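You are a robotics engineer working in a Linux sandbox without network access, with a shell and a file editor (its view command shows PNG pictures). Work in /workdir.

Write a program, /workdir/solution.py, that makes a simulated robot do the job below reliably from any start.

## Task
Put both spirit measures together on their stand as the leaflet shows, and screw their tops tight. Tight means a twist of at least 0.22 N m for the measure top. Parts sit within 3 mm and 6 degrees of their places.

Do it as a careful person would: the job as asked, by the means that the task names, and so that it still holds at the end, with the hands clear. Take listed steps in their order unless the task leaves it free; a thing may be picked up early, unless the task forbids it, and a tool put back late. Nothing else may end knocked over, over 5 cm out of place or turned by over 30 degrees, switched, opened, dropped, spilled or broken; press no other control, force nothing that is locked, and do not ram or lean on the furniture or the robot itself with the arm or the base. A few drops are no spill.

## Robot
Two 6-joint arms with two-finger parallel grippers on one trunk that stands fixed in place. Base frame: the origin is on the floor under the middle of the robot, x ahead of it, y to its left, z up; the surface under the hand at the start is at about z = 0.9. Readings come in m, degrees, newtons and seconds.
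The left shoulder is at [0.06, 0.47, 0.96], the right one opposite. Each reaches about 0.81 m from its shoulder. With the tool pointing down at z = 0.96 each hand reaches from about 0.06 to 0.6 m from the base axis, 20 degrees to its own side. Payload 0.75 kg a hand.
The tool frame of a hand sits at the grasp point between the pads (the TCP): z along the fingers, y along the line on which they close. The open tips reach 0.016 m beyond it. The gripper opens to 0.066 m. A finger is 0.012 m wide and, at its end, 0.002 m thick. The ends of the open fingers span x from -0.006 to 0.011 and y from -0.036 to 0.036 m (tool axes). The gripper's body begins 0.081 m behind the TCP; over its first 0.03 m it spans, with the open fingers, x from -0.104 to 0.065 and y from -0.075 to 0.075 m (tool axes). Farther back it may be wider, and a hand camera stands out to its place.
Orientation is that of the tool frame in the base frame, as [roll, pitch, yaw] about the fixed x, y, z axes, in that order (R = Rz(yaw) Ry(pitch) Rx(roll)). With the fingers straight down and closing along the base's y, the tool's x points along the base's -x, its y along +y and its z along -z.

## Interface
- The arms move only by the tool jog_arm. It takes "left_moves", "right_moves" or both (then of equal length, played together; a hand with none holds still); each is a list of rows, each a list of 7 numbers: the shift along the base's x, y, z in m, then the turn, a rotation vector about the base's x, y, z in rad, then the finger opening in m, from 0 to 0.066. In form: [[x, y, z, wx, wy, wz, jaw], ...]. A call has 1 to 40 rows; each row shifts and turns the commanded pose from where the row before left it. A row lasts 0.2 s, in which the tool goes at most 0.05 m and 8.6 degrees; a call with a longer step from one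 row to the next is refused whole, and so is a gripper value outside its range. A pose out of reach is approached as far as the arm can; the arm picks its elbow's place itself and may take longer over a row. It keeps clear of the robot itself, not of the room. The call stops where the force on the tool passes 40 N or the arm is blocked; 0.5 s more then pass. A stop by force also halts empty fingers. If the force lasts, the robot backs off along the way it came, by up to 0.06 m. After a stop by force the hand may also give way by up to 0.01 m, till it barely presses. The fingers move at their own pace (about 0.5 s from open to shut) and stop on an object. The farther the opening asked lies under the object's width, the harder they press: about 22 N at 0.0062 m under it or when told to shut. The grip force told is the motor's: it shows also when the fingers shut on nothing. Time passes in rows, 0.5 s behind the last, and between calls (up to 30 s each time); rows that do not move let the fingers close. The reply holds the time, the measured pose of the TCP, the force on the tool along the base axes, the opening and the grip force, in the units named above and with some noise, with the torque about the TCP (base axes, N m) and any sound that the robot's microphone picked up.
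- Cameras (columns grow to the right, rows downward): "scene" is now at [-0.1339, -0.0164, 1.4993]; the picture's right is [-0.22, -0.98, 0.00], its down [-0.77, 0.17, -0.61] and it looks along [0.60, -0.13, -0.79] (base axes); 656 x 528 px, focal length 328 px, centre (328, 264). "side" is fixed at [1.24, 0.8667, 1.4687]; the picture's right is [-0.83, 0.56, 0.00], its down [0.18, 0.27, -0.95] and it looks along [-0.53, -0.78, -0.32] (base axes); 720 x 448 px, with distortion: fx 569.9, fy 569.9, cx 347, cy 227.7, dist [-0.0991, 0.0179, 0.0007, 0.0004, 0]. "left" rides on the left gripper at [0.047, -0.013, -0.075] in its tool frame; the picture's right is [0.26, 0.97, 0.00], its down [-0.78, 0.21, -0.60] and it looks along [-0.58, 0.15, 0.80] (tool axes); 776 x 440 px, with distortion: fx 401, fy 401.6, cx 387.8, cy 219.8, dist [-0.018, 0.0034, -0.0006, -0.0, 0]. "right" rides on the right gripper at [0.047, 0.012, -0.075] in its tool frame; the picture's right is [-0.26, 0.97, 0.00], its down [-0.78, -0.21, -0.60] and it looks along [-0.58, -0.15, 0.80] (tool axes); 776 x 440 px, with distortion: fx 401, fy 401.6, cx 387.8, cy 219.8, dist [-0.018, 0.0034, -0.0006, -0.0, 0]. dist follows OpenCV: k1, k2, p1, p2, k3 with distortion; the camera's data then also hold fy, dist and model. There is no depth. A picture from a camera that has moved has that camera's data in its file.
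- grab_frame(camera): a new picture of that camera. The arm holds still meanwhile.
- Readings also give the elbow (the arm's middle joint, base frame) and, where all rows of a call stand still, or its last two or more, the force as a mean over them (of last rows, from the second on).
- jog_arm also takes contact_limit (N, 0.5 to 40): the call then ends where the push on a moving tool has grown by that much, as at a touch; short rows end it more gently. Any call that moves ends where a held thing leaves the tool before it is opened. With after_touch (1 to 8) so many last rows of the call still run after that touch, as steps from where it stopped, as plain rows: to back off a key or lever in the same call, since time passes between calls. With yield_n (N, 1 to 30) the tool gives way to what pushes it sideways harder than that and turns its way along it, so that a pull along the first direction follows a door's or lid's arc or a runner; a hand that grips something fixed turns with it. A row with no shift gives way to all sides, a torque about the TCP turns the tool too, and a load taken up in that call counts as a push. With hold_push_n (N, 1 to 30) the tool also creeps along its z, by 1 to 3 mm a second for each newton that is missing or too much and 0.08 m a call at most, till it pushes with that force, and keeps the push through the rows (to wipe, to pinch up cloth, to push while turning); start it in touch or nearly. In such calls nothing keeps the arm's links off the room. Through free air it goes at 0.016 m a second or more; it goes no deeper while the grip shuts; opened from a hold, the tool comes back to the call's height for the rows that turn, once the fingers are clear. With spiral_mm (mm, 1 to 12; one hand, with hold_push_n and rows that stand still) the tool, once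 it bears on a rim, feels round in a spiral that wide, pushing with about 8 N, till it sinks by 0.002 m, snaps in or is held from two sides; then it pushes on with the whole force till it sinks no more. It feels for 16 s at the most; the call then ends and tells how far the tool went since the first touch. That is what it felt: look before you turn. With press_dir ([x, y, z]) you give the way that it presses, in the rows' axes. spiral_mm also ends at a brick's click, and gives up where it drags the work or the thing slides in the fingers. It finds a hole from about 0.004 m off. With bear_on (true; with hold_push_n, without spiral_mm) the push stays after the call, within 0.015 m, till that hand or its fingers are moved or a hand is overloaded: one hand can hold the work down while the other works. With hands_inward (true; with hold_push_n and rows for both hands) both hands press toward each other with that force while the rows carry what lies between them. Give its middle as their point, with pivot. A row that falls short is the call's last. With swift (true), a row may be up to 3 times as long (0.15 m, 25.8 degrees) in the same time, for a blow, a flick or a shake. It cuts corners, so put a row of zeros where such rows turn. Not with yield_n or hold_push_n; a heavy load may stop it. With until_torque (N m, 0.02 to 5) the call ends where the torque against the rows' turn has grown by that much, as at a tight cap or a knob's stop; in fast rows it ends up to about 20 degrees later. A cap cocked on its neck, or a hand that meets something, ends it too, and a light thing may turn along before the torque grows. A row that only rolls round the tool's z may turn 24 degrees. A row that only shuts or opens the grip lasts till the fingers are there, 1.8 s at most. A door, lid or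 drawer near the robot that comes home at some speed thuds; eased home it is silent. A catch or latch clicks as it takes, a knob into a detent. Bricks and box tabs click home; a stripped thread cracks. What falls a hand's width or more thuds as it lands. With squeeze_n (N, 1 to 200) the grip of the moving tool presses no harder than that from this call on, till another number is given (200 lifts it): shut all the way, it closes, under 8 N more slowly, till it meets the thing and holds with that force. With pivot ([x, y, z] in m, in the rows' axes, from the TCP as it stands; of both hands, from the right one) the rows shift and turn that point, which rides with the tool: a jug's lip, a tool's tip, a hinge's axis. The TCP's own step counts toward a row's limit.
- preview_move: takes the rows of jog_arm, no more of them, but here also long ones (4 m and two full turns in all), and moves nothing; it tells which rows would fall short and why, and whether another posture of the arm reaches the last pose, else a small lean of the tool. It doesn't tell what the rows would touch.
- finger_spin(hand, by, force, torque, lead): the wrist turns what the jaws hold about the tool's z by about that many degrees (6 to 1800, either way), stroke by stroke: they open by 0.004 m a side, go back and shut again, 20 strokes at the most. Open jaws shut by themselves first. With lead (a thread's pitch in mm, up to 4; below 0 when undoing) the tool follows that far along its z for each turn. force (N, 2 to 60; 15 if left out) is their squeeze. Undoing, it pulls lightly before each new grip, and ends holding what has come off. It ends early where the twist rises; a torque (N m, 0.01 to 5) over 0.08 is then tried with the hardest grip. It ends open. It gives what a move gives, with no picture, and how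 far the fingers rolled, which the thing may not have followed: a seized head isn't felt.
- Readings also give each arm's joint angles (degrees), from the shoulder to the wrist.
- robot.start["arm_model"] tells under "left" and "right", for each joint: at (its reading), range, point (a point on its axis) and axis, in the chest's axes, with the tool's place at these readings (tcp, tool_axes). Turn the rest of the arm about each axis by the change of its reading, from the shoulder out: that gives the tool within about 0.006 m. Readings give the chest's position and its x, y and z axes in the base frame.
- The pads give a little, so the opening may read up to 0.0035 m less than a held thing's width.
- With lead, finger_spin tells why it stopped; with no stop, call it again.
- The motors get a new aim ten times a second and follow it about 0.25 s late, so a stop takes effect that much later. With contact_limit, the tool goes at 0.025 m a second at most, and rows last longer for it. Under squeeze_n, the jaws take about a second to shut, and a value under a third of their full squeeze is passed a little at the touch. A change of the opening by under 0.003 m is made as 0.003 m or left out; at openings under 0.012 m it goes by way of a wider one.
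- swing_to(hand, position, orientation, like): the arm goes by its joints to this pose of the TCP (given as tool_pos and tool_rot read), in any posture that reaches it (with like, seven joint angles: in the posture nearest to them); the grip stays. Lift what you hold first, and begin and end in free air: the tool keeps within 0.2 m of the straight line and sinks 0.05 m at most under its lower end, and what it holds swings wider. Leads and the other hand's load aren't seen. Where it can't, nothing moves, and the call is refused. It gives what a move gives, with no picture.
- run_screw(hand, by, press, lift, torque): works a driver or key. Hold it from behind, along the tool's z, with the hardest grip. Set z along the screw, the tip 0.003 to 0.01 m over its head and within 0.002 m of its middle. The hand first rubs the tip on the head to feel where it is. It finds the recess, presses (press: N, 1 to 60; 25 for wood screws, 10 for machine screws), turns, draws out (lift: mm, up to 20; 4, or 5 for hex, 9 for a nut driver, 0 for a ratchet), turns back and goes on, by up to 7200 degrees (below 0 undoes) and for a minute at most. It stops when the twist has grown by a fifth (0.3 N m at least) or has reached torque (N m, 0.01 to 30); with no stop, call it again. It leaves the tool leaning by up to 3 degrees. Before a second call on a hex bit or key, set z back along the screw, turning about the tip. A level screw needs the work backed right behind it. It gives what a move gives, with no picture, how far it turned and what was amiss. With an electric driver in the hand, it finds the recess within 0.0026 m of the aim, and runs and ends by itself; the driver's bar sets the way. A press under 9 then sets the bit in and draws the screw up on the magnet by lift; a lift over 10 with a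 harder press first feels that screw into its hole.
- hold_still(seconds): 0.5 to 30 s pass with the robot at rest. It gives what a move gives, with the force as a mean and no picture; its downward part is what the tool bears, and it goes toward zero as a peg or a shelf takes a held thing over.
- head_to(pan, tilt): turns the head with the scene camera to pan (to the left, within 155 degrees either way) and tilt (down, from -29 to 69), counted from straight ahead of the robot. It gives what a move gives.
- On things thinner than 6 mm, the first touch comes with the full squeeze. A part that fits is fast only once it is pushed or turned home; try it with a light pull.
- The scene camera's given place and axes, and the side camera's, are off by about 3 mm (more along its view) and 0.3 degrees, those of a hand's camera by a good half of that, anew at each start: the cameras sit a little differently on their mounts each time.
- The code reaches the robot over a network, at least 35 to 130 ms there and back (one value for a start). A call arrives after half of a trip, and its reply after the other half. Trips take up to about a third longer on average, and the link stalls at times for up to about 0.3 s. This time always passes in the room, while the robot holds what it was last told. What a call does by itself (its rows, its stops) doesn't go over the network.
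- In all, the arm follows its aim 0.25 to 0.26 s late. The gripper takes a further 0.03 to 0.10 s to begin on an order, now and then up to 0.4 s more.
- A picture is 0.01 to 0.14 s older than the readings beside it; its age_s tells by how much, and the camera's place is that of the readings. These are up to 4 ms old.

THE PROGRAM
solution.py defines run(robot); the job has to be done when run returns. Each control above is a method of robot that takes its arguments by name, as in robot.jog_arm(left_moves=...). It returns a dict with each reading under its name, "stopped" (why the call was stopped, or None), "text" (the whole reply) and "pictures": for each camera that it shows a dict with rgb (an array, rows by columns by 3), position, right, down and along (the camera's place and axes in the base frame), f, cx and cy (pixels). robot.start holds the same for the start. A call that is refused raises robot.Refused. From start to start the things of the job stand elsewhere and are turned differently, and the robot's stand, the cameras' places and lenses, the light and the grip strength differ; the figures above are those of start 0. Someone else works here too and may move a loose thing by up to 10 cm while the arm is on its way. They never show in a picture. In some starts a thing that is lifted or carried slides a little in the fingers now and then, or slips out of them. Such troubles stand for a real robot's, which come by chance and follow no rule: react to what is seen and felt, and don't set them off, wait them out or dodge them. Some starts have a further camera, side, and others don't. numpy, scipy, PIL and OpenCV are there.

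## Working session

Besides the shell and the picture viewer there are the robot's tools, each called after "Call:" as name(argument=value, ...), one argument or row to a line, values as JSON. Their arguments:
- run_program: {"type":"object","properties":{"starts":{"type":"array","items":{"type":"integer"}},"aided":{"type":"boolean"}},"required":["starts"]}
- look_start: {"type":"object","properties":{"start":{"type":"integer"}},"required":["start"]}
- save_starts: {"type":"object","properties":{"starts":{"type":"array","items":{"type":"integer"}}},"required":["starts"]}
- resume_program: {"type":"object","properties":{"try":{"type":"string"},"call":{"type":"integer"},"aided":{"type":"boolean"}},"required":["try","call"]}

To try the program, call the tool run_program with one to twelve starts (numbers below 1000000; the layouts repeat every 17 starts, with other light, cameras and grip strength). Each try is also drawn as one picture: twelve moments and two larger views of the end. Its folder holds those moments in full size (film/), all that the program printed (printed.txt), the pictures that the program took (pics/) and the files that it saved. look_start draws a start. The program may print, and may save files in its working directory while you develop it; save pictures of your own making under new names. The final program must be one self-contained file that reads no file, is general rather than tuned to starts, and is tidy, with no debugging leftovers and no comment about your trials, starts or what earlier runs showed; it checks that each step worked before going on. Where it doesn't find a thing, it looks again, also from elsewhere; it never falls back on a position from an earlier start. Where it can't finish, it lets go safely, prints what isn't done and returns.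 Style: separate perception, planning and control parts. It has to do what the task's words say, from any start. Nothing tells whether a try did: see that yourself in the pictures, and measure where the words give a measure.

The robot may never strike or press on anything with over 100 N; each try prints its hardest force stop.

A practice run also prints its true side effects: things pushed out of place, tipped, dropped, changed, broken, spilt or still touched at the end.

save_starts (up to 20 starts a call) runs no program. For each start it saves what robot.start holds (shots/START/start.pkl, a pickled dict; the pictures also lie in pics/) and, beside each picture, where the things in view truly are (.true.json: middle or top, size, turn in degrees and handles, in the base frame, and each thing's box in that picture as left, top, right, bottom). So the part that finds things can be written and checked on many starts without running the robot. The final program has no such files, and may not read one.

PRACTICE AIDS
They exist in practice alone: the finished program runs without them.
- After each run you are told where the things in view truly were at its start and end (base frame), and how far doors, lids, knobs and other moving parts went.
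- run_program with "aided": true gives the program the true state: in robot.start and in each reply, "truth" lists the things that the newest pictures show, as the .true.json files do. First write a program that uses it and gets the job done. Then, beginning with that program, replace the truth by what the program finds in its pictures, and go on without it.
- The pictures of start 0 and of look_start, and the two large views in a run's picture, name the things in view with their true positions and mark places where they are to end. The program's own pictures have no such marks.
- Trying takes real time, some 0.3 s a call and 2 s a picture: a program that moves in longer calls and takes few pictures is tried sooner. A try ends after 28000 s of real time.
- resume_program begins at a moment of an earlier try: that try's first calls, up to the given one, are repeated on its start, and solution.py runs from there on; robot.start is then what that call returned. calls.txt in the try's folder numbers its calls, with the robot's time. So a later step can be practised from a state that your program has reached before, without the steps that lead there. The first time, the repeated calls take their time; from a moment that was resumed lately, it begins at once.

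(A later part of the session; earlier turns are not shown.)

```bash
cd /workdir; cat src/e_plan.py
```

```text
# ======================================================================================
# Planning
# ======================================================================================

REACH = 0.585                   # from shoulder to wrist, with the elbow still a little bent
SKIM = 0.998                    # height of the TCP at which the fingers clear the loose parts
CRUISE = 1.11                   # the same for the stand
JOINT_LIMITS = np.array([(-100, 100), (-40, 78), (0, 160), (-120, 120), (12, 120), (-165, 165)]) * DEG
TILTS = np.array([0, 10, 20, 30, 35]) * DEG
YAWS = np.array([0, 15, -15, 30, -30, 45, -45, 60, -60, 75, -75, 90, -90, 110, -110]) * DEG
TWISTS = np.array([0, 18, -18, 36, -36]) * DEG     # of the fingers against a bar's wings
SLACK = 3 * MM                  # by how much margins may shrink once a part is in the fingers
TOP_GRIP = 15 * MM              # height of the TCP over the seat of a top that is turned
DRAG_REACH = 0.655              # from the shoulder to a rod by which the stand can be drawn


def stretch_of(hand, tools):
    return length(tools[..., :3, 3] - WRIST_TO_TCP * tools[..., :3, 2] - SHOULDER[hand])


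def elbow_in(hand, joints):
    """Whether the elbow keeps from swinging out to the side of the robot, where a wall may be."""
    behind = 0.3 * np.sin(11.3 * DEG - joints[..., 1]) + 0.03
    return np.maximum(behind, 0) * np.sin(joints[..., 0]) * -np.sign(SHOULDER[hand][1]) < 0.11


def reachable(hand, tools, slack=0.0):
    joints, give = inverse_kinematics(SHOULDER[hand], tools), 15 * max(slack, 0)
    within = ((joints > JOINT_LIMITS[:, 0] - give) & (joints < JOINT_LIMITS[:, 1] + give)).all(-1)
    return (stretch_of(hand, tools) <= REACH + 2 * slack) & within & elbow_in(hand, joints)


def bearing(hand, point):
    return np.arctan2(point[1] - SHOULDER[hand][1], point[0] - SHOULDER[hand][0])


def stance_of(hand, tool):
    """A pose as bearing, distance and height from the shoulder, yaw against the bearing, and tilt."""
    x, y, z = tool[:3, 3]
    yaw, course = np.arctan2(-tool[0, 1], tool[1, 1]), bearing(hand, (x, y))
    tilt = np.arctan2(tool[0, 2] * np.cos(yaw) + tool[1, 2] * np.sin(yaw), -tool[2, 2])
    return np.array([course, length(tool[:2, 3] - SHOULDER[hand][:2]), z, wrap(yaw - course), tilt])


def tool_of(hand, stance):
    course, distance, z, yaw, tilt = stance
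    x, y = SHOULDER[hand][:2] + distance * np.array([np.cos(course), np.sin(course)])
    return pose((x, y, z), pointing(course + yaw, tilt))


def drawn_in(hand, stance):
    """The stance, moved towards the shoulder or away from it as far as is needed to reach it."""
    _, distance, z, yaw, tilt = stance
    rise = z + WRIST_TO_TCP * np.cos(tilt) - SHOULDER[hand][2]
    lean = WRIST_TO_TCP * np.sin(tilt)
    farthest = lean * np.cos(yaw) + np.sqrt((REACH + 0.005) ** 2 - rise ** 2 - (lean * np.sin(yaw)) ** 2)
    stance = np.r_[stance[0], min(distance, farthest), stance[2:]]
    while stance[1] < farthest and not elbow_in(hand, inverse_kinematics(SHOULDER[hand], tool_of(hand, stance))):
        stance[1] += 0.005
    return stance


def arch(hand, start, goal, height):
    """Poses that lead up from the start, across at a height and down to the goal."""
    first, last = stance_of(hand, start), stance_of(hand, goal)
    high = [drawn_in(hand, np.r_[end[:2], max(end[2], height), end[3:]]) for end in (first, last)]
    poses = []
    for a, b in zip([first] + high, high + [last]):
        scale = np.array([0.025 / max(a[1], b[1]), 0.025, 0.02, 7 * DEG, 5 * DEG])
        count = int(np.ceil(length((b - a) / scale) - 0.1))
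        poses += [tool_of(hand, drawn_in(hand, a + (b - a) * min((k + 1) / count, 1)))
                  for k in range(count and count + 1)]
    return poses[:-1] + [goal]


def between(start, end, step=0.02):
    """Poses along the straight line from one pose to another, both included."""
    change = difference(start, end)
    count = int(max(length(change[:3]) / step, length(change[3:]) / (5 * DEG))) + 1
    return [nudged(start, change * k / count) for k in range(count + 1)]


def parking(hand):
    return tool_of(hand, (0, 0.2, 1.15, 0, 0))


def vantage(point, yaw, tilt, height, angle=22 * DEG):
    """The pose, at a given height, from which the camera sees a point at an angle off the fingers' line."""
    rotation = pointing(yaw, tilt)
    lens = rotation @ LENS
    ahead = (height + lens[2] - point[2]) * np.tan(tilt + angle)
    return pose((*(point[:2] - lens[:2] - ahead * np.array([np.cos(yaw), np.sin(yaw)])), height), rotation)


def grasp_of(kind, tilt, twist=0.0):
    """The tool's pose in the frame of a part that it grips."""
    rotation = pointing(twist, tilt)
    pad = PAD * (kind is not TOP, 1, 1)     # a top has to sit on the axis about which the wrist rolls
    height = kind.grip[0] * MM + (kind is not RING) * 3 * MM * np.sin(tilt)
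    return pose(np.array([0, 0, height]) - rotation @ pad, rotation)


def tilts_for(kind):
    return TILTS[:1] if kind is TOP else TILTS


def opening_for(kind):
    return min(kind.width + 0.022, FULL_OPENING)


@dataclass
class Pick:
    hand: str
    thing: Thing
    grasp: np.ndarray           # the tool's pose in the thing's frame
    spin: float                 # turn of that frame about its axis, for round things
    hover: np.ndarray = None    # the tool's pose for a last look at the thing
    cost: float = 0.0

    @property
    def frame(self):
        return self.thing.frame @ pose(rotation=turn(2, self.spin))

    @property
    def style(self):
        """What is the same for all picks that leave the thing sitting in a hand in the same way."""
        return self.hand, self.grasp.round(4).tobytes()


@dataclass
class Mounting:
    spin: float                 # turn of the part against the stand
    release: float              # height of the part at which it is let go
    hover: np.ndarray           # the tool's pose for a last look at part and stand
    cost: float


@dataclass
class Haul:
    places: list                # that the stand goes through
    rod: Rod                    # by which it is moved first
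    shift: np.ndarray           # of that rod

    def sweep(self, margin=0.0):
        """Points that cover the table over which the stand slides."""
        plan = np.stack(np.meshgrid(np.linspace(-1, 1, 15) * (0.095 + margin),
                                    np.linspace(-1, 1, 7) * (0.035 + margin), [0]), -1).reshape(-1, 3)
        return np.vstack([apply(on_table(place), plan)[:, :2] for place in self.places[::-2]])


class Planner:
    """Chooses poses and paths that are within reach and touch nothing."""

    def __init__(self, bench):
        self.bench = bench
        self.unrest = 0         # grows with setbacks, so that other ways are tried
        self.chance = np.random.default_rng(0)

    def strain(self, hand, tool):
        """A cost for poses with the wrist twisted or the arm stretched."""
        return (0.5 * abs(stance_of(hand, tool)[3]) + max(stretch_of(hand, tool) - 0.55, 0) / 0.04
                + 0.3 * self.unrest * self.chance.random())

    def clearance(self, hand, tools, solids, points, load=()):
        """The least distance of the forearm, a load and solids that ride with the tool from points and the room."""
        least = 0.05
        for tool in tools:
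            near = points[length(points - tool[:3, 3]) < 0.33]
            joints = inverse_kinematics(SHOULDER[hand], tool)
            wrist = tool[:3, 3] - WRIST_TO_TCP * tool[:3, 2]
            forearm = (turn(2, joints[0]) @ turn(1, joints[1] + joints[2]))[:, 2]
            beside = near - wrist - np.clip((near - wrist) @ forearm, -FOREARM, 0)[:, None] * forearm
            local = apply(inverse(tool), near)
            gaps = [solid.distance(local) for solid in solids] + [length(beside) - FOREARM_RADIUS]
            if load:
                kind, held = load
                gaps += [solid.distance(apply(inverse(held), local)) for solid in kind.shape]
            body = apply(tool, np.vstack([box.corners for box in GRIPPER_BODY]))
            gaps += [body[:, 2] - TABLE, self.bench.span + 0.012 - np.abs(body[:, 1])]
            least = min(gap.min(initial=least) for gap in gaps)
        return least

    def obstacles(self, *but):
        """Points on all things on the table, leaving out some loose things or rods with their parts."""
        bench = self.bench
        if bench.stand is None:
            return np.zeros((0, 3))
        own = [STAND.shape[0].skin(8 * MM)] + [self.stack_skin(rod) for rod in RODS if rod not in but]
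        points = [apply(bench.stand.frame, np.vstack(own))]
        points += [apply(thing.frame, thing.kind.skin) for thing in bench.loose + bench.cups
                   if thing not in but and not (thing.rod and thing.rod in but)]
        return np.vstack(points + [apply(on_table(place), RAILS) for place in bench.holders])

    def stack_skin(self, rod):
        return np.vstack([skin(rod.shape, 4 * MM)]
                         + [kind.skin + rod.at(rod.seats[kind]) for kind in self.bench.stacks[rod]])

    def route(self, hand, start, goal, opening, load=()):
        """The lowest arch from one pose to another that keeps well clear of everything."""
        solids, points = fingers(opening) + GRIPPER_BODY, self.obstacles()
        ends = [(end, self.clearance(hand, [end], solids, points, load) - 2 * MM) for end in (start, goal)]

        def spare(tool):
            needed = min([0.018] + [room + 0.25 * length((tool - end)[:2, 3]) for end, room in ends])
            return self.clearance(hand, [tool], solids, points, load) - needed

        routes = []
        for height in (0, SKIM + 0.015, 1.06, CRUISE, CRUISE + 0.03):
            poses = arch(hand, start, goal, height)
            spares = [spare(tool) for tool in [start] + poses]
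            for a, b, *room in zip([start] + poses, poses, spares[:], spares[1:]):
                if min(room) < 0.02:
                    spares += map(spare, between(a, b, 0.008)[1:-1])
            if min(spares) >= 0:
                return poses
            routes.append((min(spares), poses))
        return max(routes, key=lambda route: route[0])[1]

    def hover(self, hand, point, radius, yaws, tilt, heights, load=(), angle=22 * DEG):
        """The first pose, over the given yaws and heights, with a free view of what lies within a radius of a point."""
        solids, points = fingers(FULL_OPENING) + GRIPPER_BODY, self.obstacles()
        others = cKDTree(points[length(points[:, :2] - point[:2]) > radius])
        for share, yaw, height in itertools.product((1, 0.5, 0), yaws, heights):
            tool = vantage(point, yaw, share * tilt, height, angle)
            if (reachable(hand, tool) and others.query(np.linspace(point, apply(tool, LENS), 30))[0].min() > 0.012
                    and self.clearance(hand, [tool], solids, points, load) > 0.012):
                return tool
        return None

    def lookouts(self, point, radius, hand=None, heights=(CRUISE,)):
        """Hands and their poses from which a point and its surroundings are seen, from several sides."""
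        hands = sorted(HANDS, key=lambda other: length(point - SHOULDER[other]) - (other == hand))
        for hand, yaw in itertools.product(hands, np.roll(YAWS[[0, 3, 4, 7, 8]], self.unrest)):
            tool = self.hover(hand, point, radius, [bearing(hand, point) + yaw], 20 * DEG, heights, angle=27 * DEG)
            if tool is not None:
                yield hand, tool

    def first_looks(self, hand):
        """Poses from which a hand sees the stand (the first two) and its own side of the table."""
        side, stand = np.sign(SHOULDER[hand][1]), self.bench.stand.place
        looks = [(stand[:2] - back * np.array([np.cos(yaw), np.sin(yaw)]), yaw, tilt) for yaw, back, tilt in
                 ((-50 * DEG * side, 0.13, 15 * DEG), (-5 * DEG * side, 0.12, 10 * DEG))]
        looks += [((stand[0] - back, y * side), 0.0, 15 * DEG)
                  for back, y in ((0.22, 0.17), (0.06, 0.2), (0.06, 0.35), (0.06, 0.5), (0.22, 0.5))]
        tools = [pose((*spot, CRUISE), pointing(yaw, tilt)) for spot, yaw, tilt in looks]
        return [tool_of(hand, drawn_in(hand, stance_of(hand, tool))) for tool in tools]

    def picks(self, thing, tilts=TILTS, hands=HANDS):
        """The ways of picking a thing up, the easiest first."""
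        kind, frame = thing.kind, thing.frame
        points, options = self.obstacles(thing), []
        points = points[points[:, 2] > frame[2, 3] + MM]
        solids = fingers(opening_for(kind)) + GRIPPER_BODY
        for hand, tilt in itertools.product(hands, tilts):
            if kind.period:
                turns = itertools.product((0, np.pi), TWISTS)
            elif thing.on_rails:
                along = min(self.bench.holders, key=thing.distance)[2] - heading(frame)
                turns = [(along, 0.0), (along + np.pi, 0.0)]    # the fingers close in between the rails
            else:
                turns = [(bearing(hand, frame[:3, 3]) + offset - heading(frame), 0.0) for offset in YAWS]
            for spin, twist in turns:
                pick = Pick(hand, thing, grasp_of(kind, tilt, twist), spin)
                tool = pick.frame @ pick.grasp
                tools = np.array(between(tool, raised(tool, max(kind.height + LEAD_IN, thing.lift)), 0.03))
                if reachable(hand, tools).all():
                    pick.cost = self.strain(hand, tool) + abs(tilt - 12 * DEG)
                    options.append((pick, tools, heading(pick.frame) + twist, tilt))
        for pick, tools, yaw, tilt in sorted(options, key=lambda option: option[0].cost):
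            if self.clearance(pick.hand, tools, solids, points) > 0.006:
                middle = apply(frame, (0, 0, kind.height / 2))
                yaws = np.r_[yaw, bearing(pick.hand, middle) + YAWS[[0, 3, 4, 7, 8]]]
                radius = 0.035 if thing.on_rails or thing.rod else kind.radius + 2 * MM
                pick.hover = self.hover(pick.hand, middle, radius, yaws, tilt, (SKIM, 1.05, CRUISE))
                if pick.hover is not None:
                    yield pick

    def can_pick(self, thing, hands=HANDS):
        return next(self.picks(thing, hands=hands), None) is not None

    def hemmed_in(self, thing):
        """Whether the measures will have grown too tall for a part beside them to be picked up at its turn."""
        with self.bench.supposing_built(thing.kind):
            return not thing.rod and thing.distance(self.bench.stand.place) < 0.2 and not self.can_pick(thing)

    def over_rod(self, rod, height, spin):
        """The frame of a part that is centred on a rod."""
        return self.bench.stand.frame @ pose(rod.at(height), turn(2, spin))

    def on_top(self, hand, rod, yaw):
        """The tool's pose for turning the top on a rod, with the whole rim between the pads."""
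        point = apply(self.bench.stand.frame, rod.at(rod.seats[TOP] + TOP_GRIP))
        return pose(point, pointing(bearing(hand, point) + yaw))

    def on_ring(self, hand, rod, frame):
        """The tool's pose with the fingertips at the top of the spigot, one on the high side of a tilted ring."""
        point = apply(self.bench.stand.frame, rod.at(SPIGOT_TOP))
        course, (x, y) = bearing(hand, point), self.bench.stand.frame[:2, :2] @ frame[:2, 2]
        return pose(point, pointing(course + wrap(np.arctan2(-x, y) - course, np.pi))) @ pose(-TIPS)

    def on_wing(self, rod, frame):
        """A hand and its pose with the pads to both sides of where a wing of a bar belongs; or None."""
        if not flat(BAR, frame) or askew(BAR, frame) > 25 * DEG:
            return None
        solids, points, options = fingers(opening_for(BAR)) + GRIPPER_BODY, self.obstacles(), []
        points = points[points[:, 2] > TABLE + 0.023]
        for hand, side, spin, twist, tilt in itertools.product(HANDS, (1, -1), (0, np.pi), YAWS[:7], TILTS):
            wing = self.over_rod(rod, rod.seats[BAR], spin) @ pose((side * 31 * MM, 0, 0))
            tool = wing @ grasp_of(BAR, tilt, twist)
            tools = np.array(between(tool, raised(tool, 0.04)))
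            if reachable(hand, tools).all():
                options.append((self.strain(hand, tool) + abs(twist), hand, tools))
        return next(((hand, tools[0]) for _, hand, tools in sorted(options, key=lambda option: option[0])
                     if self.clearance(hand, tools, solids, points) > 0.004), None)

    def mounting(self, hand, kind, held, rod, slack=0.0):
        """The easiest way of lowering a held part onto a rod, or None."""
        stand, grasp, best = self.bench.stand.frame, inverse(held), None
        others, own = self.obstacles(rod), apply(stand, self.stack_skin(rod))
        others = others[others[:, 2] > TABLE + 0.023]
        solids = fingers(kind.width + 0.012) + GRIPPER_BODY
        facing = bearing(hand, apply(stand, rod.at(0))) - heading(stand) - np.arctan2(-grasp[0, 1], grasp[1, 1])
        lowest, highest = {SPRING: (0, 10 * MM), RING: (4 * MM, 8 * MM)}.get(kind, (0, 7 * MM))
        for spin in (0.0, np.pi) if kind.period else facing + YAWS:
            high = self.over_rod(rod, rod.summit(kind) + LEAD_IN, spin) @ grasp
            cost = self.strain(hand, high)
            if best and cost > best.cost or not reachable(hand, high, slack):
                continue
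            for release in rod.seats[kind] + np.arange(lowest, highest + slack, 3 * MM):
                low = self.over_rod(rod, release, spin) @ grasp
                if self.clearance(hand, [low], GRIPPER_BODY, own) > 2 * MM:
                    break
            else:
                continue
            cost += (release - rod.seats[kind]) / 0.02
            tools = np.array(between(low, high, 0.03))
            if best and cost > best.cost or not reachable(hand, tools, slack).all():
                continue
            if self.clearance(hand, tools, solids, others) > 0.007 - slack:
                course, _, height, yaw, tilt = stance_of(hand, high)
                hover = self.hover(hand, apply(stand, rod.at(0.022)), 0.16, (course + yaw, course), tilt,
                                   (height, height + 0.03), (kind, held))
                best = best if hover is None else Mounting(spin, release, hover, cost)
        return best

    def mounting_as_held(self, hand, kind, held, rod):
        return self.mounting(hand, kind, held, rod) or self.mounting(hand, kind, held, rod, SLACK)

    def mounters(self, kind, rod):
        """The hands that could put a part of this kind on a rod."""
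        grasps = [grasp_of(kind, tilt, twist) for tilt in tilts_for(kind) for twist in TWISTS[:5 if kind.period else 1]]
        return [hand for hand in HANDS if any(self.mounting(hand, kind, inverse(grasp), rod) for grasp in grasps)]

    def direct(self, thing, rod):
        """The easiest pick from which a thing can go straight onto its rod, or None."""
        mountings, best, lowest = {}, None, np.inf
        for pick in self.picks(thing, tilts_for(thing.kind)):
            if pick.cost > lowest:
                break
            if pick.style not in mountings:
                mountings[pick.style] = self.mounting(pick.hand, thing.kind, inverse(pick.grasp), rod)
            mounting = mountings[pick.style]
            if mounting and pick.cost + mounting.cost < lowest:
                best, lowest = pick, pick.cost + mounting.cost
        return best

    def spots(self, thing, hand, avoid):
        """Bare places with room for a thing, well spread; those that are roomy and near a hand first."""
        bench, spots = self.bench, []
        taken = np.vstack([self.obstacles(thing)[:, :2], *avoid])
        room = cKDTree(taken).query(bench.bare)[0] - thing.kind.width / 2
        inland = cKDTree(bench.unknown).query(bench.bare)[0] - thing.kind.radius
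        fits = (room > 0.022) & (inland > 0.005)
        far = np.maximum(length(bench.bare - SHOULDER[hand][:2]), 0.42)
        cost = (3 * far + length(bench.bare - thing.place[:2]) - 5 * np.minimum(room, 0.05)
                - 6 * np.minimum(inland, 0.025) + 0.25 * (length(bench.bare - self.meeting_place()) < 0.09))
        for spot in bench.bare[fits][np.argsort(cost[fits])]:
            if all(length(spot - other) > 0.025 for other in spots):
                spots.append(spot)
        return spots

    def meeting_place(self):
        """The point of the table that both hands reach best."""
        inland = self.bench.bare[cKDTree(self.bench.unknown).query(self.bench.bare)[0] > 0.035]
        return inland[np.max([length(inland - SHOULDER[hand][:2]) for hand in HANDS], 0).argmin()]

    def can_set_down(self, hand, kind, held, frame, points, slack=0.0):
        tool, solids = frame @ inverse(held), fingers(kind.width + 0.014) + GRIPPER_BODY
        tools = np.array(between(tool, raised(tool, 0.06), 0.03))
        return (reachable(hand, tools, slack).all()
                and self.clearance(hand, tools, solids, points, (kind, held)) > 0.01 - slack)

    def settings_down(self, hand, kind, held, spot, points):
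        """The frames in which a held part can be set down on a spot, the easiest first."""
        grasp = inverse(held)
        for spin in bearing(hand, spot) - np.arctan2(-grasp[0, 1], grasp[1, 1]) + YAWS[[0, 3, 4, 7, 8]]:
            if self.can_set_down(hand, kind, held, on_table((*spot, spin)), points):
                yield on_table((*spot, spin))

    def setting_down(self, hand, kind, held, wanted=None):
        """The wanted frame if a held part can be set down in it, or else some other one, or None."""
        points = self.obstacles()
        if wanted is not None and self.can_set_down(hand, kind, held, wanted, points, SLACK):
            return wanted
        thing = Thing(kind, self.bench.stand.place if wanted is None else place_of(wanted), UPRIGHT)
        return next((frame for spot in self.spots(thing, hand, ())
                     for frame in self.settings_down(hand, kind, held, spot, points)), None)

    def ferry(self, thing, hand, useful, avoid=()):
        """A pick, and a frame towards a hand in which the thing is of use; None if there are none."""
        picks, points, kind = {}, self.obstacles(thing), thing.kind
        for pick in self.picks(thing):
            picks.setdefault(pick.style, pick)

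        def moves(spot):
            return ((pick, frame) for pick in picks.values()
                    for frame in self.settings_down(pick.hand, kind, inverse(pick.grasp), spot, points))

        options = (move for spot in self.spots(thing, hand, avoid)
                   for move in itertools.islice(moves(spot), 5 if kind.period else 1))
        for pick, frame in itertools.islice(options, 100 if kind.period else 30):
            with self.bench.supposing(thing, place_of(frame)):
                if useful(thing):
                    return pick, frame
        return None

    def search_points(self, near, views):
        """Points of the table to be searched: first those near some places that the views have not covered."""
        bench = self.bench
        depths = [thing.place[0] for thing in bench.loose + [bench.stand]]
        xs = np.arange(max(np.mean(depths) - 0.18, 0.2), np.mean(depths) + 0.26, 0.03)
        ys = np.arange(-bench.span - 0.12, bench.span + 0.12, 0.03)
        points = np.stack(np.meshgrid(xs, ys, [TABLE]), -1).reshape(-1, 3)
        points = points[STAND.shape[0].distance(apply(inverse(bench.stand.frame), points)) > 0.01]
        covered = np.any([bench.covers(view, points) for view in views], 0)
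        return points[np.argsort(cKDTree(near).query(points[:, :2])[0] + 0.15 * covered)]

    def far_rod(self, hand):
        return max(RODS, key=lambda rod: length(apply(self.bench.stand.frame, rod.at(0)) - SHOULDER[hand]))

    def main_hand(self):
        """The hand on whose side most of the parts lie."""
        return HANDS[int(np.mean([thing.place[1] for thing in self.bench.loose] or [0]) < 0)]

    def within_reach(self, hand, place, margin=0.0):
        """Whether a hand could screw the tops onto a stand at this place."""
        tips = apply(on_table(place), [rod.at(rod.tip + LEAD_IN) for rod in RODS])
        tools = pose(tips, turn(2, bearing(hand, place))) @ grasp_of(TOP, 0.0)
        return reachable(hand, tools, -margin / 2).all()

    def in_the_way(self, haul):
        swept = cKDTree(haul.sweep())
        return [thing for thing in self.bench.loose if not thing.rod
                and swept.query(apply(thing.frame, thing.kind.skin)[:, :2])[0].min() < 0.02]

    def haul(self, hand):
        """The easiest way of sliding the stand into a hand's reach, or None.

        The near rod is drawn along a straight line. While the hand cannot get at that rod,
        the stand is first pushed lengthwise by its far one.
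        """
        bench, options, shoulder = self.bench, [], SHOULDER[hand][:2]
        far = self.far_rod(hand)
        near = next(rod for rod in RODS if rod is not far)
        back, front = (apply(bench.stand.frame, rod.at(0))[:2] for rod in (far, near))
        pushes = np.arange(30)[:, None] * 0.01 * (front - back) / length(front - back)
        push = pushes[np.argmax(length(front + pushes - shoulder) < DRAG_REACH)]
        way_in, unknown = trail(bench.stand.place, far, push), cKDTree(bench.unknown)
        for course in bearing(hand, front + push) + np.pi + np.arange(-80, 81, 4) * DEG:
            step = 0.01 * np.array([np.cos(course), np.sin(course)])
            places = trail(way_in[-1], near, 40 * step)
            steps = next((k for k, place in enumerate(places) if self.within_reach(hand, place, 0.015)), None)
            if steps:
                first = (far, push * (1 + 0.01 / length(push))) if push.any() else (near, steps * step)
                haul = Haul(way_in + places[1:steps + 1], *first)
                swept = haul.sweep()
                strays = (unknown.query(swept)[0] < 0.008).sum() / 3
                strays += sum((length(swept - place[:2]) < 0.055).sum() for place in bench.holders)
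                swing = abs(wrap(haul.places[-1][2] - np.pi / 2, np.pi))
                options.append((strays + len(self.in_the_way(haul)) + 2 * swing + 0.15 * steps, haul))
        return min(options, key=lambda option: option[0])[1] if options else None

    def pull(self, rod, shift):
        """How to draw a rod along, or some of the way: the hand, its way in to the grip, and the shift."""
        bench, options = self.bench, []
        here, tilt = apply(bench.stand.frame, rod.at(0)), TILTS[-1]
        grasp = shifted(grasp_of(STAND, tilt), (0, 0, 10 * MM) if bench.stacks[rod] else (4 * MM, 0, 0))
        course = np.arctan2(shift[1], shift[0])
        for share, hand, offset in itertools.product((1, 0.5), HANDS, YAWS[:13]):
            move, yaw = np.r_[shift, 0] * share * min(1, 0.12 / length(shift)), bearing(hand, here) + offset
            tool = pose(here, turn(2, yaw)) @ grasp
            back = shifted(tool, -0.05 * turn(2, yaw)[:, 0])
            way_in = [raised(back, 0.05), back] + between(back, tool)
            way_out = between(tool, shifted(tool, move)) + [shifted(step, move) for step in way_in]
            if reachable(hand, np.array(way_in + way_out)).all():
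                slippery = abs(np.cos(course - yaw))        # along the fingers, the rod is held by friction alone
                options.append((self.strain(hand, tool) + 1.5 * slippery - 2 * share, hand, way_in, way_out, move))
        solids = fingers(0.03) + GRIPPER_BODY
        own, others, loose = apply(bench.stand.frame, self.stack_skin(rod)), self.obstacles(rod), self.obstacles(*RODS)
        for _, hand, way_in, way_out, move in sorted(options, key=lambda option: option[0]):
            if (self.clearance(hand, way_in, solids, others) > 0.004
                    and self.clearance(hand, way_in, GRIPPER_BODY, own) > 0.006
                    and self.clearance(hand, way_out, solids, loose) > 0.006):
                return hand, way_in, move
        return None
```

```bash
cd /workdir; cat src/d_world.py src/d_world2.py
```

```text
def on_table(place):
    place = np.asarray(place, float)
    return pose(place * (1, 1, 0) + (0, 0, TABLE), turn(2, place[..., 2]))


def place_of(frame):
    return np.r_[frame[:2, 3], heading(frame)]


def trail(place, rod, shift):
    """The places that the stand goes through when one rod is drawn along: it swings round like a trailer."""
    point, yaw, places = apply(on_table(place), rod.at(0))[:2], place[2], [place]
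    count = int(np.ceil(length(shift) / 0.01))
    for _ in range(count):
        point = point + shift / count
        yaw += np.sign(rod.offset) * (shift / count) @ turn(2, yaw)[:2, 1] / 0.147
        places.append(np.r_[point - rod.offset * turn(2, yaw)[:2, 0], yaw])
    return places


def told_pose(reply, hand):
    rotation = Rotation.from_euler("xyz", reply[hand + "_tool_rot"], degrees=True)
    return pose(reply[hand + "_tool_pos"], rotation.as_matrix())


@dataclass(eq=False)
class Thing:
    """Something that stands on the table."""
    kind: Kind
    place: np.ndarray           # x, y and heading
    rest: np.ndarray            # its frame as seen from that place
    rod: Rod = None             # the rod on which it has got stuck, if any

    @property
    def oriented(self):
        """Whether its heading shows."""
        return bool(self.kind.period) or abs(self.rest[2, 2]) < 0.99

    @property
    def on_rails(self):
        return self.rest is ON_RAILS

    @property
    def lift(self):
        """How far it has to be raised to be free; a ring is left round its rod, or it would spring out."""
        if self.rod is None:
            return 0.035
        return (SPIGOT_TOP if self.kind is RING else self.rod.summit(self.kind)) + LEAD_IN - self.rest[2, 3]

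    def distance(self, point):
        return length(self.place[:2] - point[:2])

    @property
    def frame(self):
        return on_table(self.place) @ self.rest


@dataclass
class Sighting:
    hand: str
    joints: np.ndarray
    thing: Thing                # None for the hand's own fingers
    frame: np.ndarray
    evidence: np.ndarray


class Rig:
    """Learns how the arms truly stand from what their cameras see.

    Each arm has 15 unknowns: six joint offsets, the shift of its shoulder, and the nudge of its
    camera on the hand. They are solved for together with the places of all things sighted.
    """

    SPREAD = np.r_[[0.02, 0.007, 0.007, 0.05, 0.025, 0.03], [4 * MM] * 3, [2 * MM] * 3, [0.004] * 3]
    FLOOR = np.diag(np.r_[[0.15 * MM] * 3, [0.002] * 3] ** 2)

    def __init__(self, start):
        self.mount = {hand: inverse(told_pose(start, hand)) @ View(start["pictures"][hand]).told
                      for hand in HANDS}
        self.errors = {hand: np.zeros(15) for hand in HANDS}
        self.sightings = []

    def true_tool(self, hand, joints):
        errors = self.errors[hand]
        return forward_kinematics(SHOULDER[hand] + errors[6:9], joints + errors[:6])

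    def joints_for(self, hand, tool):
        errors = self.errors[hand]
        return inverse_kinematics(SHOULDER[hand] + errors[6:9], tool) - errors[:6]

    def camera_on_hand(self, hand):
        return nudged(self.mount[hand], self.errors[hand][9:])

    def joints_of(self, view):
        return inverse_kinematics(SHOULDER[view.hand], view.told @ inverse(self.mount[view.hand]))

    def camera(self, view):
        if view.hand is None:
            return view.told
        return self.true_tool(view.hand, self.joints_of(view)) @ self.camera_on_hand(view.hand)

    def record(self, view, thing, fit):
        root = fit.evidence[:, :6]
        damping = np.linalg.cholesky(np.eye(6) + root @ self.FLOOR @ root.T)
        self.sightings.append(Sighting(view.hand, self.joints_of(view), thing, fit.frame,
                                       np.linalg.solve(damping, fit.evidence)))

    def forget(self, thing):
        self.sightings = [s for s in self.sightings if s.thing is not thing]

    def _misfit(self, errors, places):
        """For each sighting, with its own row of unknowns: six residuals in standard deviations."""
        seen = self.sightings
        shoulders = np.array([SHOULDER[s.hand] for s in seen]) + errors[:, 6:9]
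        tools = forward_kinematics(shoulders, np.array([s.joints for s in seen]) + errors[:, :6])
        cameras = tools @ nudged(np.array([self.mount[s.hand] for s in seen]), errors[:, 9:])
        frames = on_table(places) @ np.array([s.thing.rest if s.thing else np.eye(4) for s in seen])
        frames = np.where(np.array([s.thing is None for s in seen])[:, None, None], tools, frames)
        steps = difference(np.array([s.frame for s in seen]), inverse(cameras) @ frames)
        evidence = np.array([s.evidence for s in seen])
        return np.einsum("nij,nj->ni", evidence[..., :6], steps) - evidence[..., 6]

    def adjust(self, rounds=4):
        """Robust least squares over all sightings; returns how badly each of them fits."""
        things = list(dict.fromkeys(s.thing for s in self.sightings))
        values = np.concatenate([self.errors[hand] for hand in HANDS]
                                + [thing.place if thing else np.zeros(3) for thing in things])
        columns = np.array([np.r_[15 * HANDS.index(s.hand) + np.arange(15),
                                  30 + 3 * things.index(s.thing) + np.arange(3)] for s in self.sightings])
        freedom = [(0.1, 0.1, 0.2 if thing and thing.oriented else 1e-6) for thing in things]
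        stiffness = np.concatenate([self.SPREAD, self.SPREAD] + freedom) ** -2.0
        for tolerance in np.geomspace(3.0 ** (rounds - 2), 3, rounds):
            own = values[columns]
            misfit = self._misfit(own[:, :15], own[:, 15:])
            slopes = np.zeros((len(own), 6, len(values)))
            for k, probe in enumerate(np.eye(18) * 1e-6):
                changed = self._misfit(own[:, :15] + probe[:15], own[:, 15:] + probe[15:])
                slopes[np.arange(len(own)), :, columns[:, k]] = (changed - misfit) / 1e-6
            weights = 1 / np.sqrt(1 + (length(misfit) / tolerance) ** 2)
            slopes = (slopes * weights[:, None, None]).reshape(-1, len(values))
            pull = slopes.T @ (misfit * weights[:, None]).ravel()
            pull[:30] += stiffness[:30] * values[:30]
            values = values - np.linalg.solve(slopes.T @ slopes + np.diag(stiffness), pull)
        self.errors = dict(zip(HANDS, values[:30].reshape(2, 15)))
        for thing, place in zip(things, values[30:].reshape(-1, 3)):
            if thing:
                thing.place = place
        return length(self._misfit(values[columns][:, :15], values[columns][:, 15:]))


class Bench:
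    """What is known about the table: the stand, the parts on its rods, and the loose parts."""

    def __init__(self, rig):
        self.rig = rig
        self.stand = None
        self.loose = []
        self.cups = []
        self.stacks = {rod: [] for rod in RODS}
        self.holders = []       # places of the rails on which the seal rings are laid out
        self.bare = None        # points where the table may be used
        self.unknown = None     # points where it may not
        self.span = 0.605       # how far to either side the room is known to be free

    @contextmanager
    def supposing(self, thing, place):
        """Lets a thing stand upright at another place for a while."""
        before = thing.place, thing.rest
        thing.place, thing.rest = place, UPRIGHT
        try:
            yield
        finally:
            thing.place, thing.rest = before

    @contextmanager
    def supposing_built(self, last):
        """Lets both measures be built up to a kind of part for a while, with no loose parts about."""
        before, kinds = (self.stacks, self.loose), PARTS[:PARTS.index(last) + 1]
        self.stacks, self.loose = {rod: [kind for kind in kinds if kind in rod.seats] for rod in RODS}, []
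        try:
            yield
        finally:
            self.stacks, self.loose = before

    def seen_from(self, view, frame):
        return inverse(self.rig.camera(view)) @ frame

    def assembly(self):
        """The shape of the stand with the parts on its rods, but for the clear ones."""
        return STAND.shape + [solid for rod in RODS for kind in self.stacks[rod] if kind is not rod.chamber
                              for solid in moved(kind.shape, rod.at(rod.seats[kind]))]

    def behind_stand(self, view):
        """The view, with the stand and its parts counted among what blocks it."""
        return view.behind(self.assembly(), self.seen_from(view, self.stand.frame))

    def behind_others(self, view, thing):
        """The view, with the stand and the neighbours of a thing counted among what blocks it."""
        view = self.behind_stand(view)
        for other in self.loose:
            if other is not thing and other.distance(thing.place) < 0.12:
                view = view.behind(other.kind.envelope, self.seen_from(view, other.frame))
        return view

    def of_kind(self, kind):
        return [thing for thing in self.loose if thing.kind is kind]

    def missing(self, kind):
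        return kind.count - len(self.of_kind(kind)) - sum(kind in stack for stack in self.stacks.values())

    # ---- the stand

    def find_stand(self, view):
        """Searches the table for the stand; one that was known keeps facing the same way."""
        finds = search_table(view, self.rig.camera(view), STAND, UPRIGHT, (0.2, -0.4), (0.75, 0.4), keep=3)
        if not finds or finds[0][0] < (0.45 if self.stand else 0.7):
            return False
        place = finds[0][1].place
        if self.stand:
            place[2] = self.stand.place[2] + wrap(place[2] - self.stand.place[2], np.pi)
        if not (self.stand and any(self.unmoved(found.place) for merit, found in finds if merit > finds[0][0] - 0.1)):
            self.stand = Thing(STAND, place, UPRIGHT)
        return True

    def unmoved(self, place):
        """Whether a rough place of the stand agrees with the known one."""
        return self.stand.distance(place) < 0.012 and abs(wrap(place[2] - self.stand.place[2], np.pi)) < 6 * DEG

    def stand_seen_by(self, *hands):
        return any(sighting.hand in hands and sighting.thing is self.stand for sighting in self.rig.sightings)

    def learn_fingers(self, view):
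        """Sights the hand's own fingers, which tells how the camera sits on it."""
        frame = inverse(self.rig.camera_on_hand(view.hand))
        fit = locate(view.unblocked(), [FingerTips(view.opening)], frame, doubt_of(frame, 2 * MM, 0.004))
        if fit.support > 0.7:
            self.rig.record(view, None, fit)
            self.rig.adjust()

    def learn_arm(self, view):
        """Sights the stand with an arm whose errors may still be large."""
        frame = self.seen_from(view, self.stand.frame)
        swing = np.vstack([np.cross(np.eye(3), frame[:3, 3] + (0, 0, 0.08)).T, np.eye(3)])
        known = any(s.hand == view.hand and s.thing for s in self.rig.sightings)
        doubt = swing @ swing.T * (0.02 if known else 0.035) ** 2 + doubt_of(frame, 0.005, 0.003, 0.02)
        fit = locate(view, STAND.shape, frame, doubt, trials=12000)
        if fit.support > 0.6:
            self.rig.record(view, self.stand, fit)
            self.rig.adjust(6)
        return fit.support > 0.6

    def face_stand(self, views):
        """Settles which of the rods is the tall one; tells whether the stand had to be turned round."""
        tip = [Tube(SHORT_ROD.tip / MM + 3, TALL_ROD.tip / MM, 3)]
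        lead = 0
        for view in views:
            for side in (1, -1):
                frame = self.seen_from(view, self.stand.frame @ pose((side * TALL_ROD.offset, 0, 0)))
                fit = fit_shape(view, tip, frame, doubt_of(frame, 0.5 * MM, 0.005), (4, 3, 2))
                lead += side * (fit.support - 0.4) * (fit.share > 0.6)
        self.stand.place[2] += np.pi * (lead < 0)
        return lead < 0

    def fit_stand(self, view, shift, spin):
        frame = self.seen_from(view, self.stand.frame)
        doubt = doubt_of(frame, (shift, shift, 0.7 * MM), 0.2 * DEG, spin)
        return locate(view, self.assembly(), frame, doubt, trials=int(400 * shift / MM), starts=2 + (shift > 3 * MM))

    def rods_moved(self, view, fit):
        """By how much a fit has the rods away from where they were thought to be."""
        rods = [rod.at(0.1) for rod in RODS]
        return length((apply(self.rig.camera(view) @ fit.frame, rods) - apply(self.stand.frame, rods))[:, :2]).max()

    def track_stand(self, view):
        """Sights the stand near its known place; tells whether it is there."""
        fit = self.fit_stand(view, 1.5 * MM, 0.7 * DEG)
        if fit.support < 0.6:
            fit = max(fit, self.fit_stand(view, 10 * MM, 7 * DEG), key=lambda fit: fit.support)
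        if fit.support < 0.5 or fit.share < 0.4:
            return False
        if self.rods_moved(view, fit) > 1.5 * MM:
            self.stand = Thing(STAND, place_of(self.rig.camera(view) @ fit.frame), UPRIGHT)
        self.rig.record(view, self.stand, fit)
        self.rig.adjust(3)
        return True

    def stand_in_place(self, view):
        """Whether a picture that shows only some of the stand agrees with its known place."""
        fit = self.fit_stand(view, 1.5 * MM, 0.7 * DEG)
        return fit.share < 0.1 or fit.support > 0.3 and self.rods_moved(view, fit) < 6 * MM

    def dragged(self, rod, shift):
        self.stand = Thing(STAND, trail(self.stand.place, rod, shift)[-1], UPRIGHT)

    def sight_mounted(self, view, kind, rod):
        """Fits a part on its rod, seated or not: its merit, and its frame as seen from its seat."""
        seat = self.seen_from(view, self.stand.frame @ pose(rod.at(rod.seats[kind])))
        view, spin = self.behind_stand(view), 6 * DEG if kind.period else 0.01 * DEG

        def merit(fit):
            """The rim of the valve body looks much like a ring, but it is not red."""
            tint = tint_of(view, kind, fit.frame)
            if fit.share < 0.3 or kind is RING and (tint is None or tint[1] < 0.3):
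                return 0.0
            return fit.support / kind.contrast

        doubt = doubt_of(seat, (0.7 * MM, 0.7 * MM, 2 * MM), 1.5 * DEG, spin)
        fit = locate(view, kind.shape, seat, doubt, 800, 2)
        shift, tilt = ((2.5, 2.5, 1.2), 10 * DEG) if kind is RING else ((1.5, 1.5, 4), 3 * DEG)
        doubt = doubt_of(seat, np.multiply(shift, MM), tilt, 3 * spin)
        other = max((locate(view, kind.shape, seat @ frame, doubt, 2000, 2) for frame in rod.mishaps(kind)), key=merit)
        if merit(other) > merit(fit) + 0.08 / kind.contrast:
            fit = other
        return merit(fit), inverse(seat) @ fit.frame

    def note_stuck(self, kind, rod, frame):
        """Counts a part that is on its rod, but not on its seat, among the loose ones."""
        frame = self.stand.frame @ pose(rod.at(rod.seats[kind])) @ frame
        place, level = place_of(frame), frame[2, 2] > np.cos(6 * DEG)
        rest = pose((0, 0, frame[2, 3] - TABLE)) if level else inverse(on_table(place)) @ frame
        self.loose.append(Thing(kind, place, rest, rod))

    # ---- parts in the hand

    def sight_held(self, view, kind, held):
        """A held part's frame in the tool's axes as the picture has it."""
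        camera = self.rig.camera_on_hand(view.hand)
        frame, axes = inverse(camera) @ held, inverse(camera)
        shape = kind.gripped if kind.squashed(view.opening) else kind.shape
        fits = []
        for shift, lean, tilt in ((0.7 * MM, 0.4 * DEG, 1.2 * DEG), (3 * MM, 1.5 * DEG, 6 * DEG)):
            doubt = doubt_of(axes, (shift, 0.3 * MM, shift), (lean, tilt), 0.4 * DEG)
            doubt += doubt_of(frame, 0, 0, 2 * tilt * bool(kind.period))
            fits.append(locate(view, shape, frame, doubt, trials=1500, starts=2))
        steady, slid = fits
        if slid.support > steady.support + (0.2 if kind in (SPRING, RING) else 0.08):     # coils and bends mislead
            return camera @ slid.frame
        return held if kind is SPRING else camera @ steady.frame

    # ---- loose parts

    def sight(self, view, thing, spread=3 * MM):
        """Fits a loose thing near its known place; returns the merit and the fit."""
        spin = 4 * DEG if thing.oriented else 0.01 * DEG
        doubt = doubt_of(self.seen_from(view, pose()), (spread, spread, 1.5 * MM), 0.5 * DEG, spin)
        fit = locate(view, thing.kind.shape, self.seen_from(view, thing.frame), doubt, trials=500, starts=1)
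        return merit_of(view, thing, fit), fit

    def seen_in_place(self, view, thing):
        """The fit of a thing whose outline shows at its known place, better than a lookalike's; or None."""
        view = self.behind_others(view, thing)
        rivals = [Thing(kind, thing.place, thing.rest) for kind in lookalikes(thing.kind)]
        fit, *others = [self.sight(view, guess)[1] for guess in [thing] + rivals]
        needed = max([0.6] + [other.support / rival.kind.contrast - 0.15 for rival, other in zip(rivals, others)])
        return fit if fit.support > needed * thing.kind.contrast and fit.share > 0.3 else None

    def confirm(self, view, thing):
        """Sights a thing from close by; if it is not there, it is struck off."""
        fit = self.seen_in_place(view, thing)
        if fit is None:
            self.loose.remove(thing)
            return False
        place = place_of(self.rig.camera(view) @ fit.frame @ inverse(thing.rest))
        if thing.rod:
            thing.place = place
            return True
        if thing.distance(place) > 2 * MM:
            self.rig.forget(thing)
        self.rig.record(view, thing, fit)
        self.rig.adjust(3)
        return True

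    def review(self, view, point):
        """Looks for parts that have been moved into the surroundings of a point; tells whether there are any."""
        camera, free, changed = self.rig.camera(view), self.behind_stand(view), False
        for thing in [thing for thing in self.loose if thing.distance(point) < 0.2 and not thing.rod]:
            low = np.maximum(point[:2] - 0.1, thing.place[:2] - 0.11)
            high = np.minimum(point[:2] + 0.1, thing.place[:2] + 0.11)
            for merit, found in search_table(free, camera, thing.kind, thing.rest, low, high, keep=3):
                strange = all(other.distance(found.place) > 0.015 for other in self.loose)
                if merit > 0.8 and strange and not self.seen_in_place(view, thing):
                    self.rig.forget(thing)
                    thing.place, changed = found.place, True
        return changed

    def candidates(self, views, kinds, low, high):
        """Things of some kinds that show in any of the views, the best first, each with its looks in all of them."""
        views = [self.behind_stand(view) for view in views]
        finds = [find for view in views for kind in kinds for rest in rests_of(kind)
                 for find in search_table(view, self.rig.camera(view), kind, rest, low, high) if find[0] > 0.55]
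        looks = {}
        for _, thing in sorted(finds, key=lambda find: -find[0]):
            if not any(other.kind is thing.kind and other.rest is thing.rest and other.distance(thing.place) < 0.012
                       for other in looks):
                looks[thing] = []
        for view, thing in itertools.product(views, looks):
            frame = self.seen_from(view, thing.frame)
            if length(frame[:3, 3]) < 0.55 and view.shows(apply(frame, thing.kind.skin)).mean() > 0.5:
                looks[thing].append((view, *self.sight(view, thing)))
        return dict(sorted(looks.items(), key=lambda item: -rating(item[1])))

    def note_cups(self, views, low, high):
        """Clear cups are no part of the job, but they are tall enough to be knocked over."""
        for thing, looks in self.candidates(views, [CUP], low, high).items():
            if rating(looks) > 0.7 and all(thing.distance(other.place) > 0.05 for other in self.cups + self.loose):
                self.cups.append(thing)

    def discover(self, views, low, high, needed=0.8):
        """Adds the missing parts that the views agree on; returns those that they leave in doubt."""
        looks = self.candidates(views, list(filter(self.missing, PARTS)), low, high)
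        for thing in looks:
            if rating(looks[thing]) > needed and self.lacks(thing):
                self.loose.append(thing)
                for view, merit, fit in looks[thing]:
                    if merit > 0.7:
                        self.rig.record(view, thing, fit)
        self.rig.adjust(5)
        self.span = max([self.span] + [abs(thing.place[1]) + 0.065 for thing in self.loose])
        self._note_holders()
        return [thing for thing in looks if rating(looks[thing]) > 0.5 and self.lacks(thing)]

    def lacks(self, thing):
        """Whether such a part is missing, and its place is not taken."""
        room = min(thing.kind.radius, 0.02) - 0.005
        return self.missing(thing.kind) and all(other.distance(thing.place) > min(other.kind.radius, 0.02) + room
                                                for other in self.loose)

    def _note_holders(self):
        rings = [thing.place[:2] for thing in self.loose if thing.on_rails]
        along = self.holders[0][2] if self.holders else np.pi / 2
        if len(rings) == 2:
            self.holders, along = [], np.arctan2(*(rings[0] - rings[1])[::-1])
        self.holders += [np.r_[ring, along] for ring in rings
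                         if all(length(ring - place[:2]) > 0.01 for place in self.holders)]

    def covers(self, view, points):
        """Which of some points of the table the view shows well enough to find a part there."""
        into, view = inverse(self.rig.camera(view)), self.behind_stand(view)
        corners = np.array([(1, 1, 0), (1, -1, 1), (-1, -1, 0), (-1, 1, 1)]) * 0.018
        return np.all([view.shows(apply(into, points + corner)) for corner in corners]
                      + [length(apply(into, points)) < 0.42], 0)

    def chart(self, views):
        """Marks out the bare table among the parts."""
        known = np.vstack([apply(thing.frame, thing.kind.skin)[:, :2] for thing in self.loose + [self.stand]])
        grid = np.stack(np.meshgrid(np.arange(10, 85), np.arange(-85, 86)), -1).reshape(-1, 2) * 0.01
        middles = [thing.place[:2] for thing in self.loose] + list(apply(self.stand.frame, STAND.skin)[:, :2])
        sides = ConvexHull(middles).equations
        among = (grid @ sides[:, :2].T + sides[:, 2]).max(1) < 0.022
        plain = cKDTree(known).query(grid)[0] < 0.02
        for view in views:
            points = apply(inverse(self.rig.camera(view)), np.c_[grid, np.full(len(grid), TABLE)])
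            tints = view.tints_at(points)
            plain |= view.shows(points) & (points[:, 2] > 0.05) & (tints[:, 0] > -0.5) & (length(tints[:, 1:]) < 0.06)
        self.bare, self.unknown = grid[among & plain], grid[~(among & plain)]


def flat(kind, frame):
    """Whether a part's frame, as seen from its seat, is low and level."""
    return frame[2, 3] < 2.5 * MM and frame[2, 3] + length(frame[:2, 2]) * kind.girth / 2 < 3.5 * MM


def askew(kind, frame):
    return abs(wrap(heading(frame), kind.period)) if kind.period else 0.0


def seated(kind, frame):
    return flat(kind, frame) and askew(kind, frame) < 4 * DEG


def rating(looks):
    """The mean merit of some looks at a thing, the near and free ones counting most."""
    merits = [merit for _, merit, _ in looks] + [0.4]
    return np.average(merits, weights=[fit.share * 0.3 / length(fit.frame[:3, 3]) for _, _, fit in looks] + [0.25])


def lookalikes(kind):
    return [other for other in PARTS if other is not kind and not other.period
            and length(np.subtract(other.colour, kind.colour) / kind.spread) < 3]


def rests_of(kind):
    return [ON_RAILS, UPRIGHT] if kind is RING else [UPRIGHT]
```

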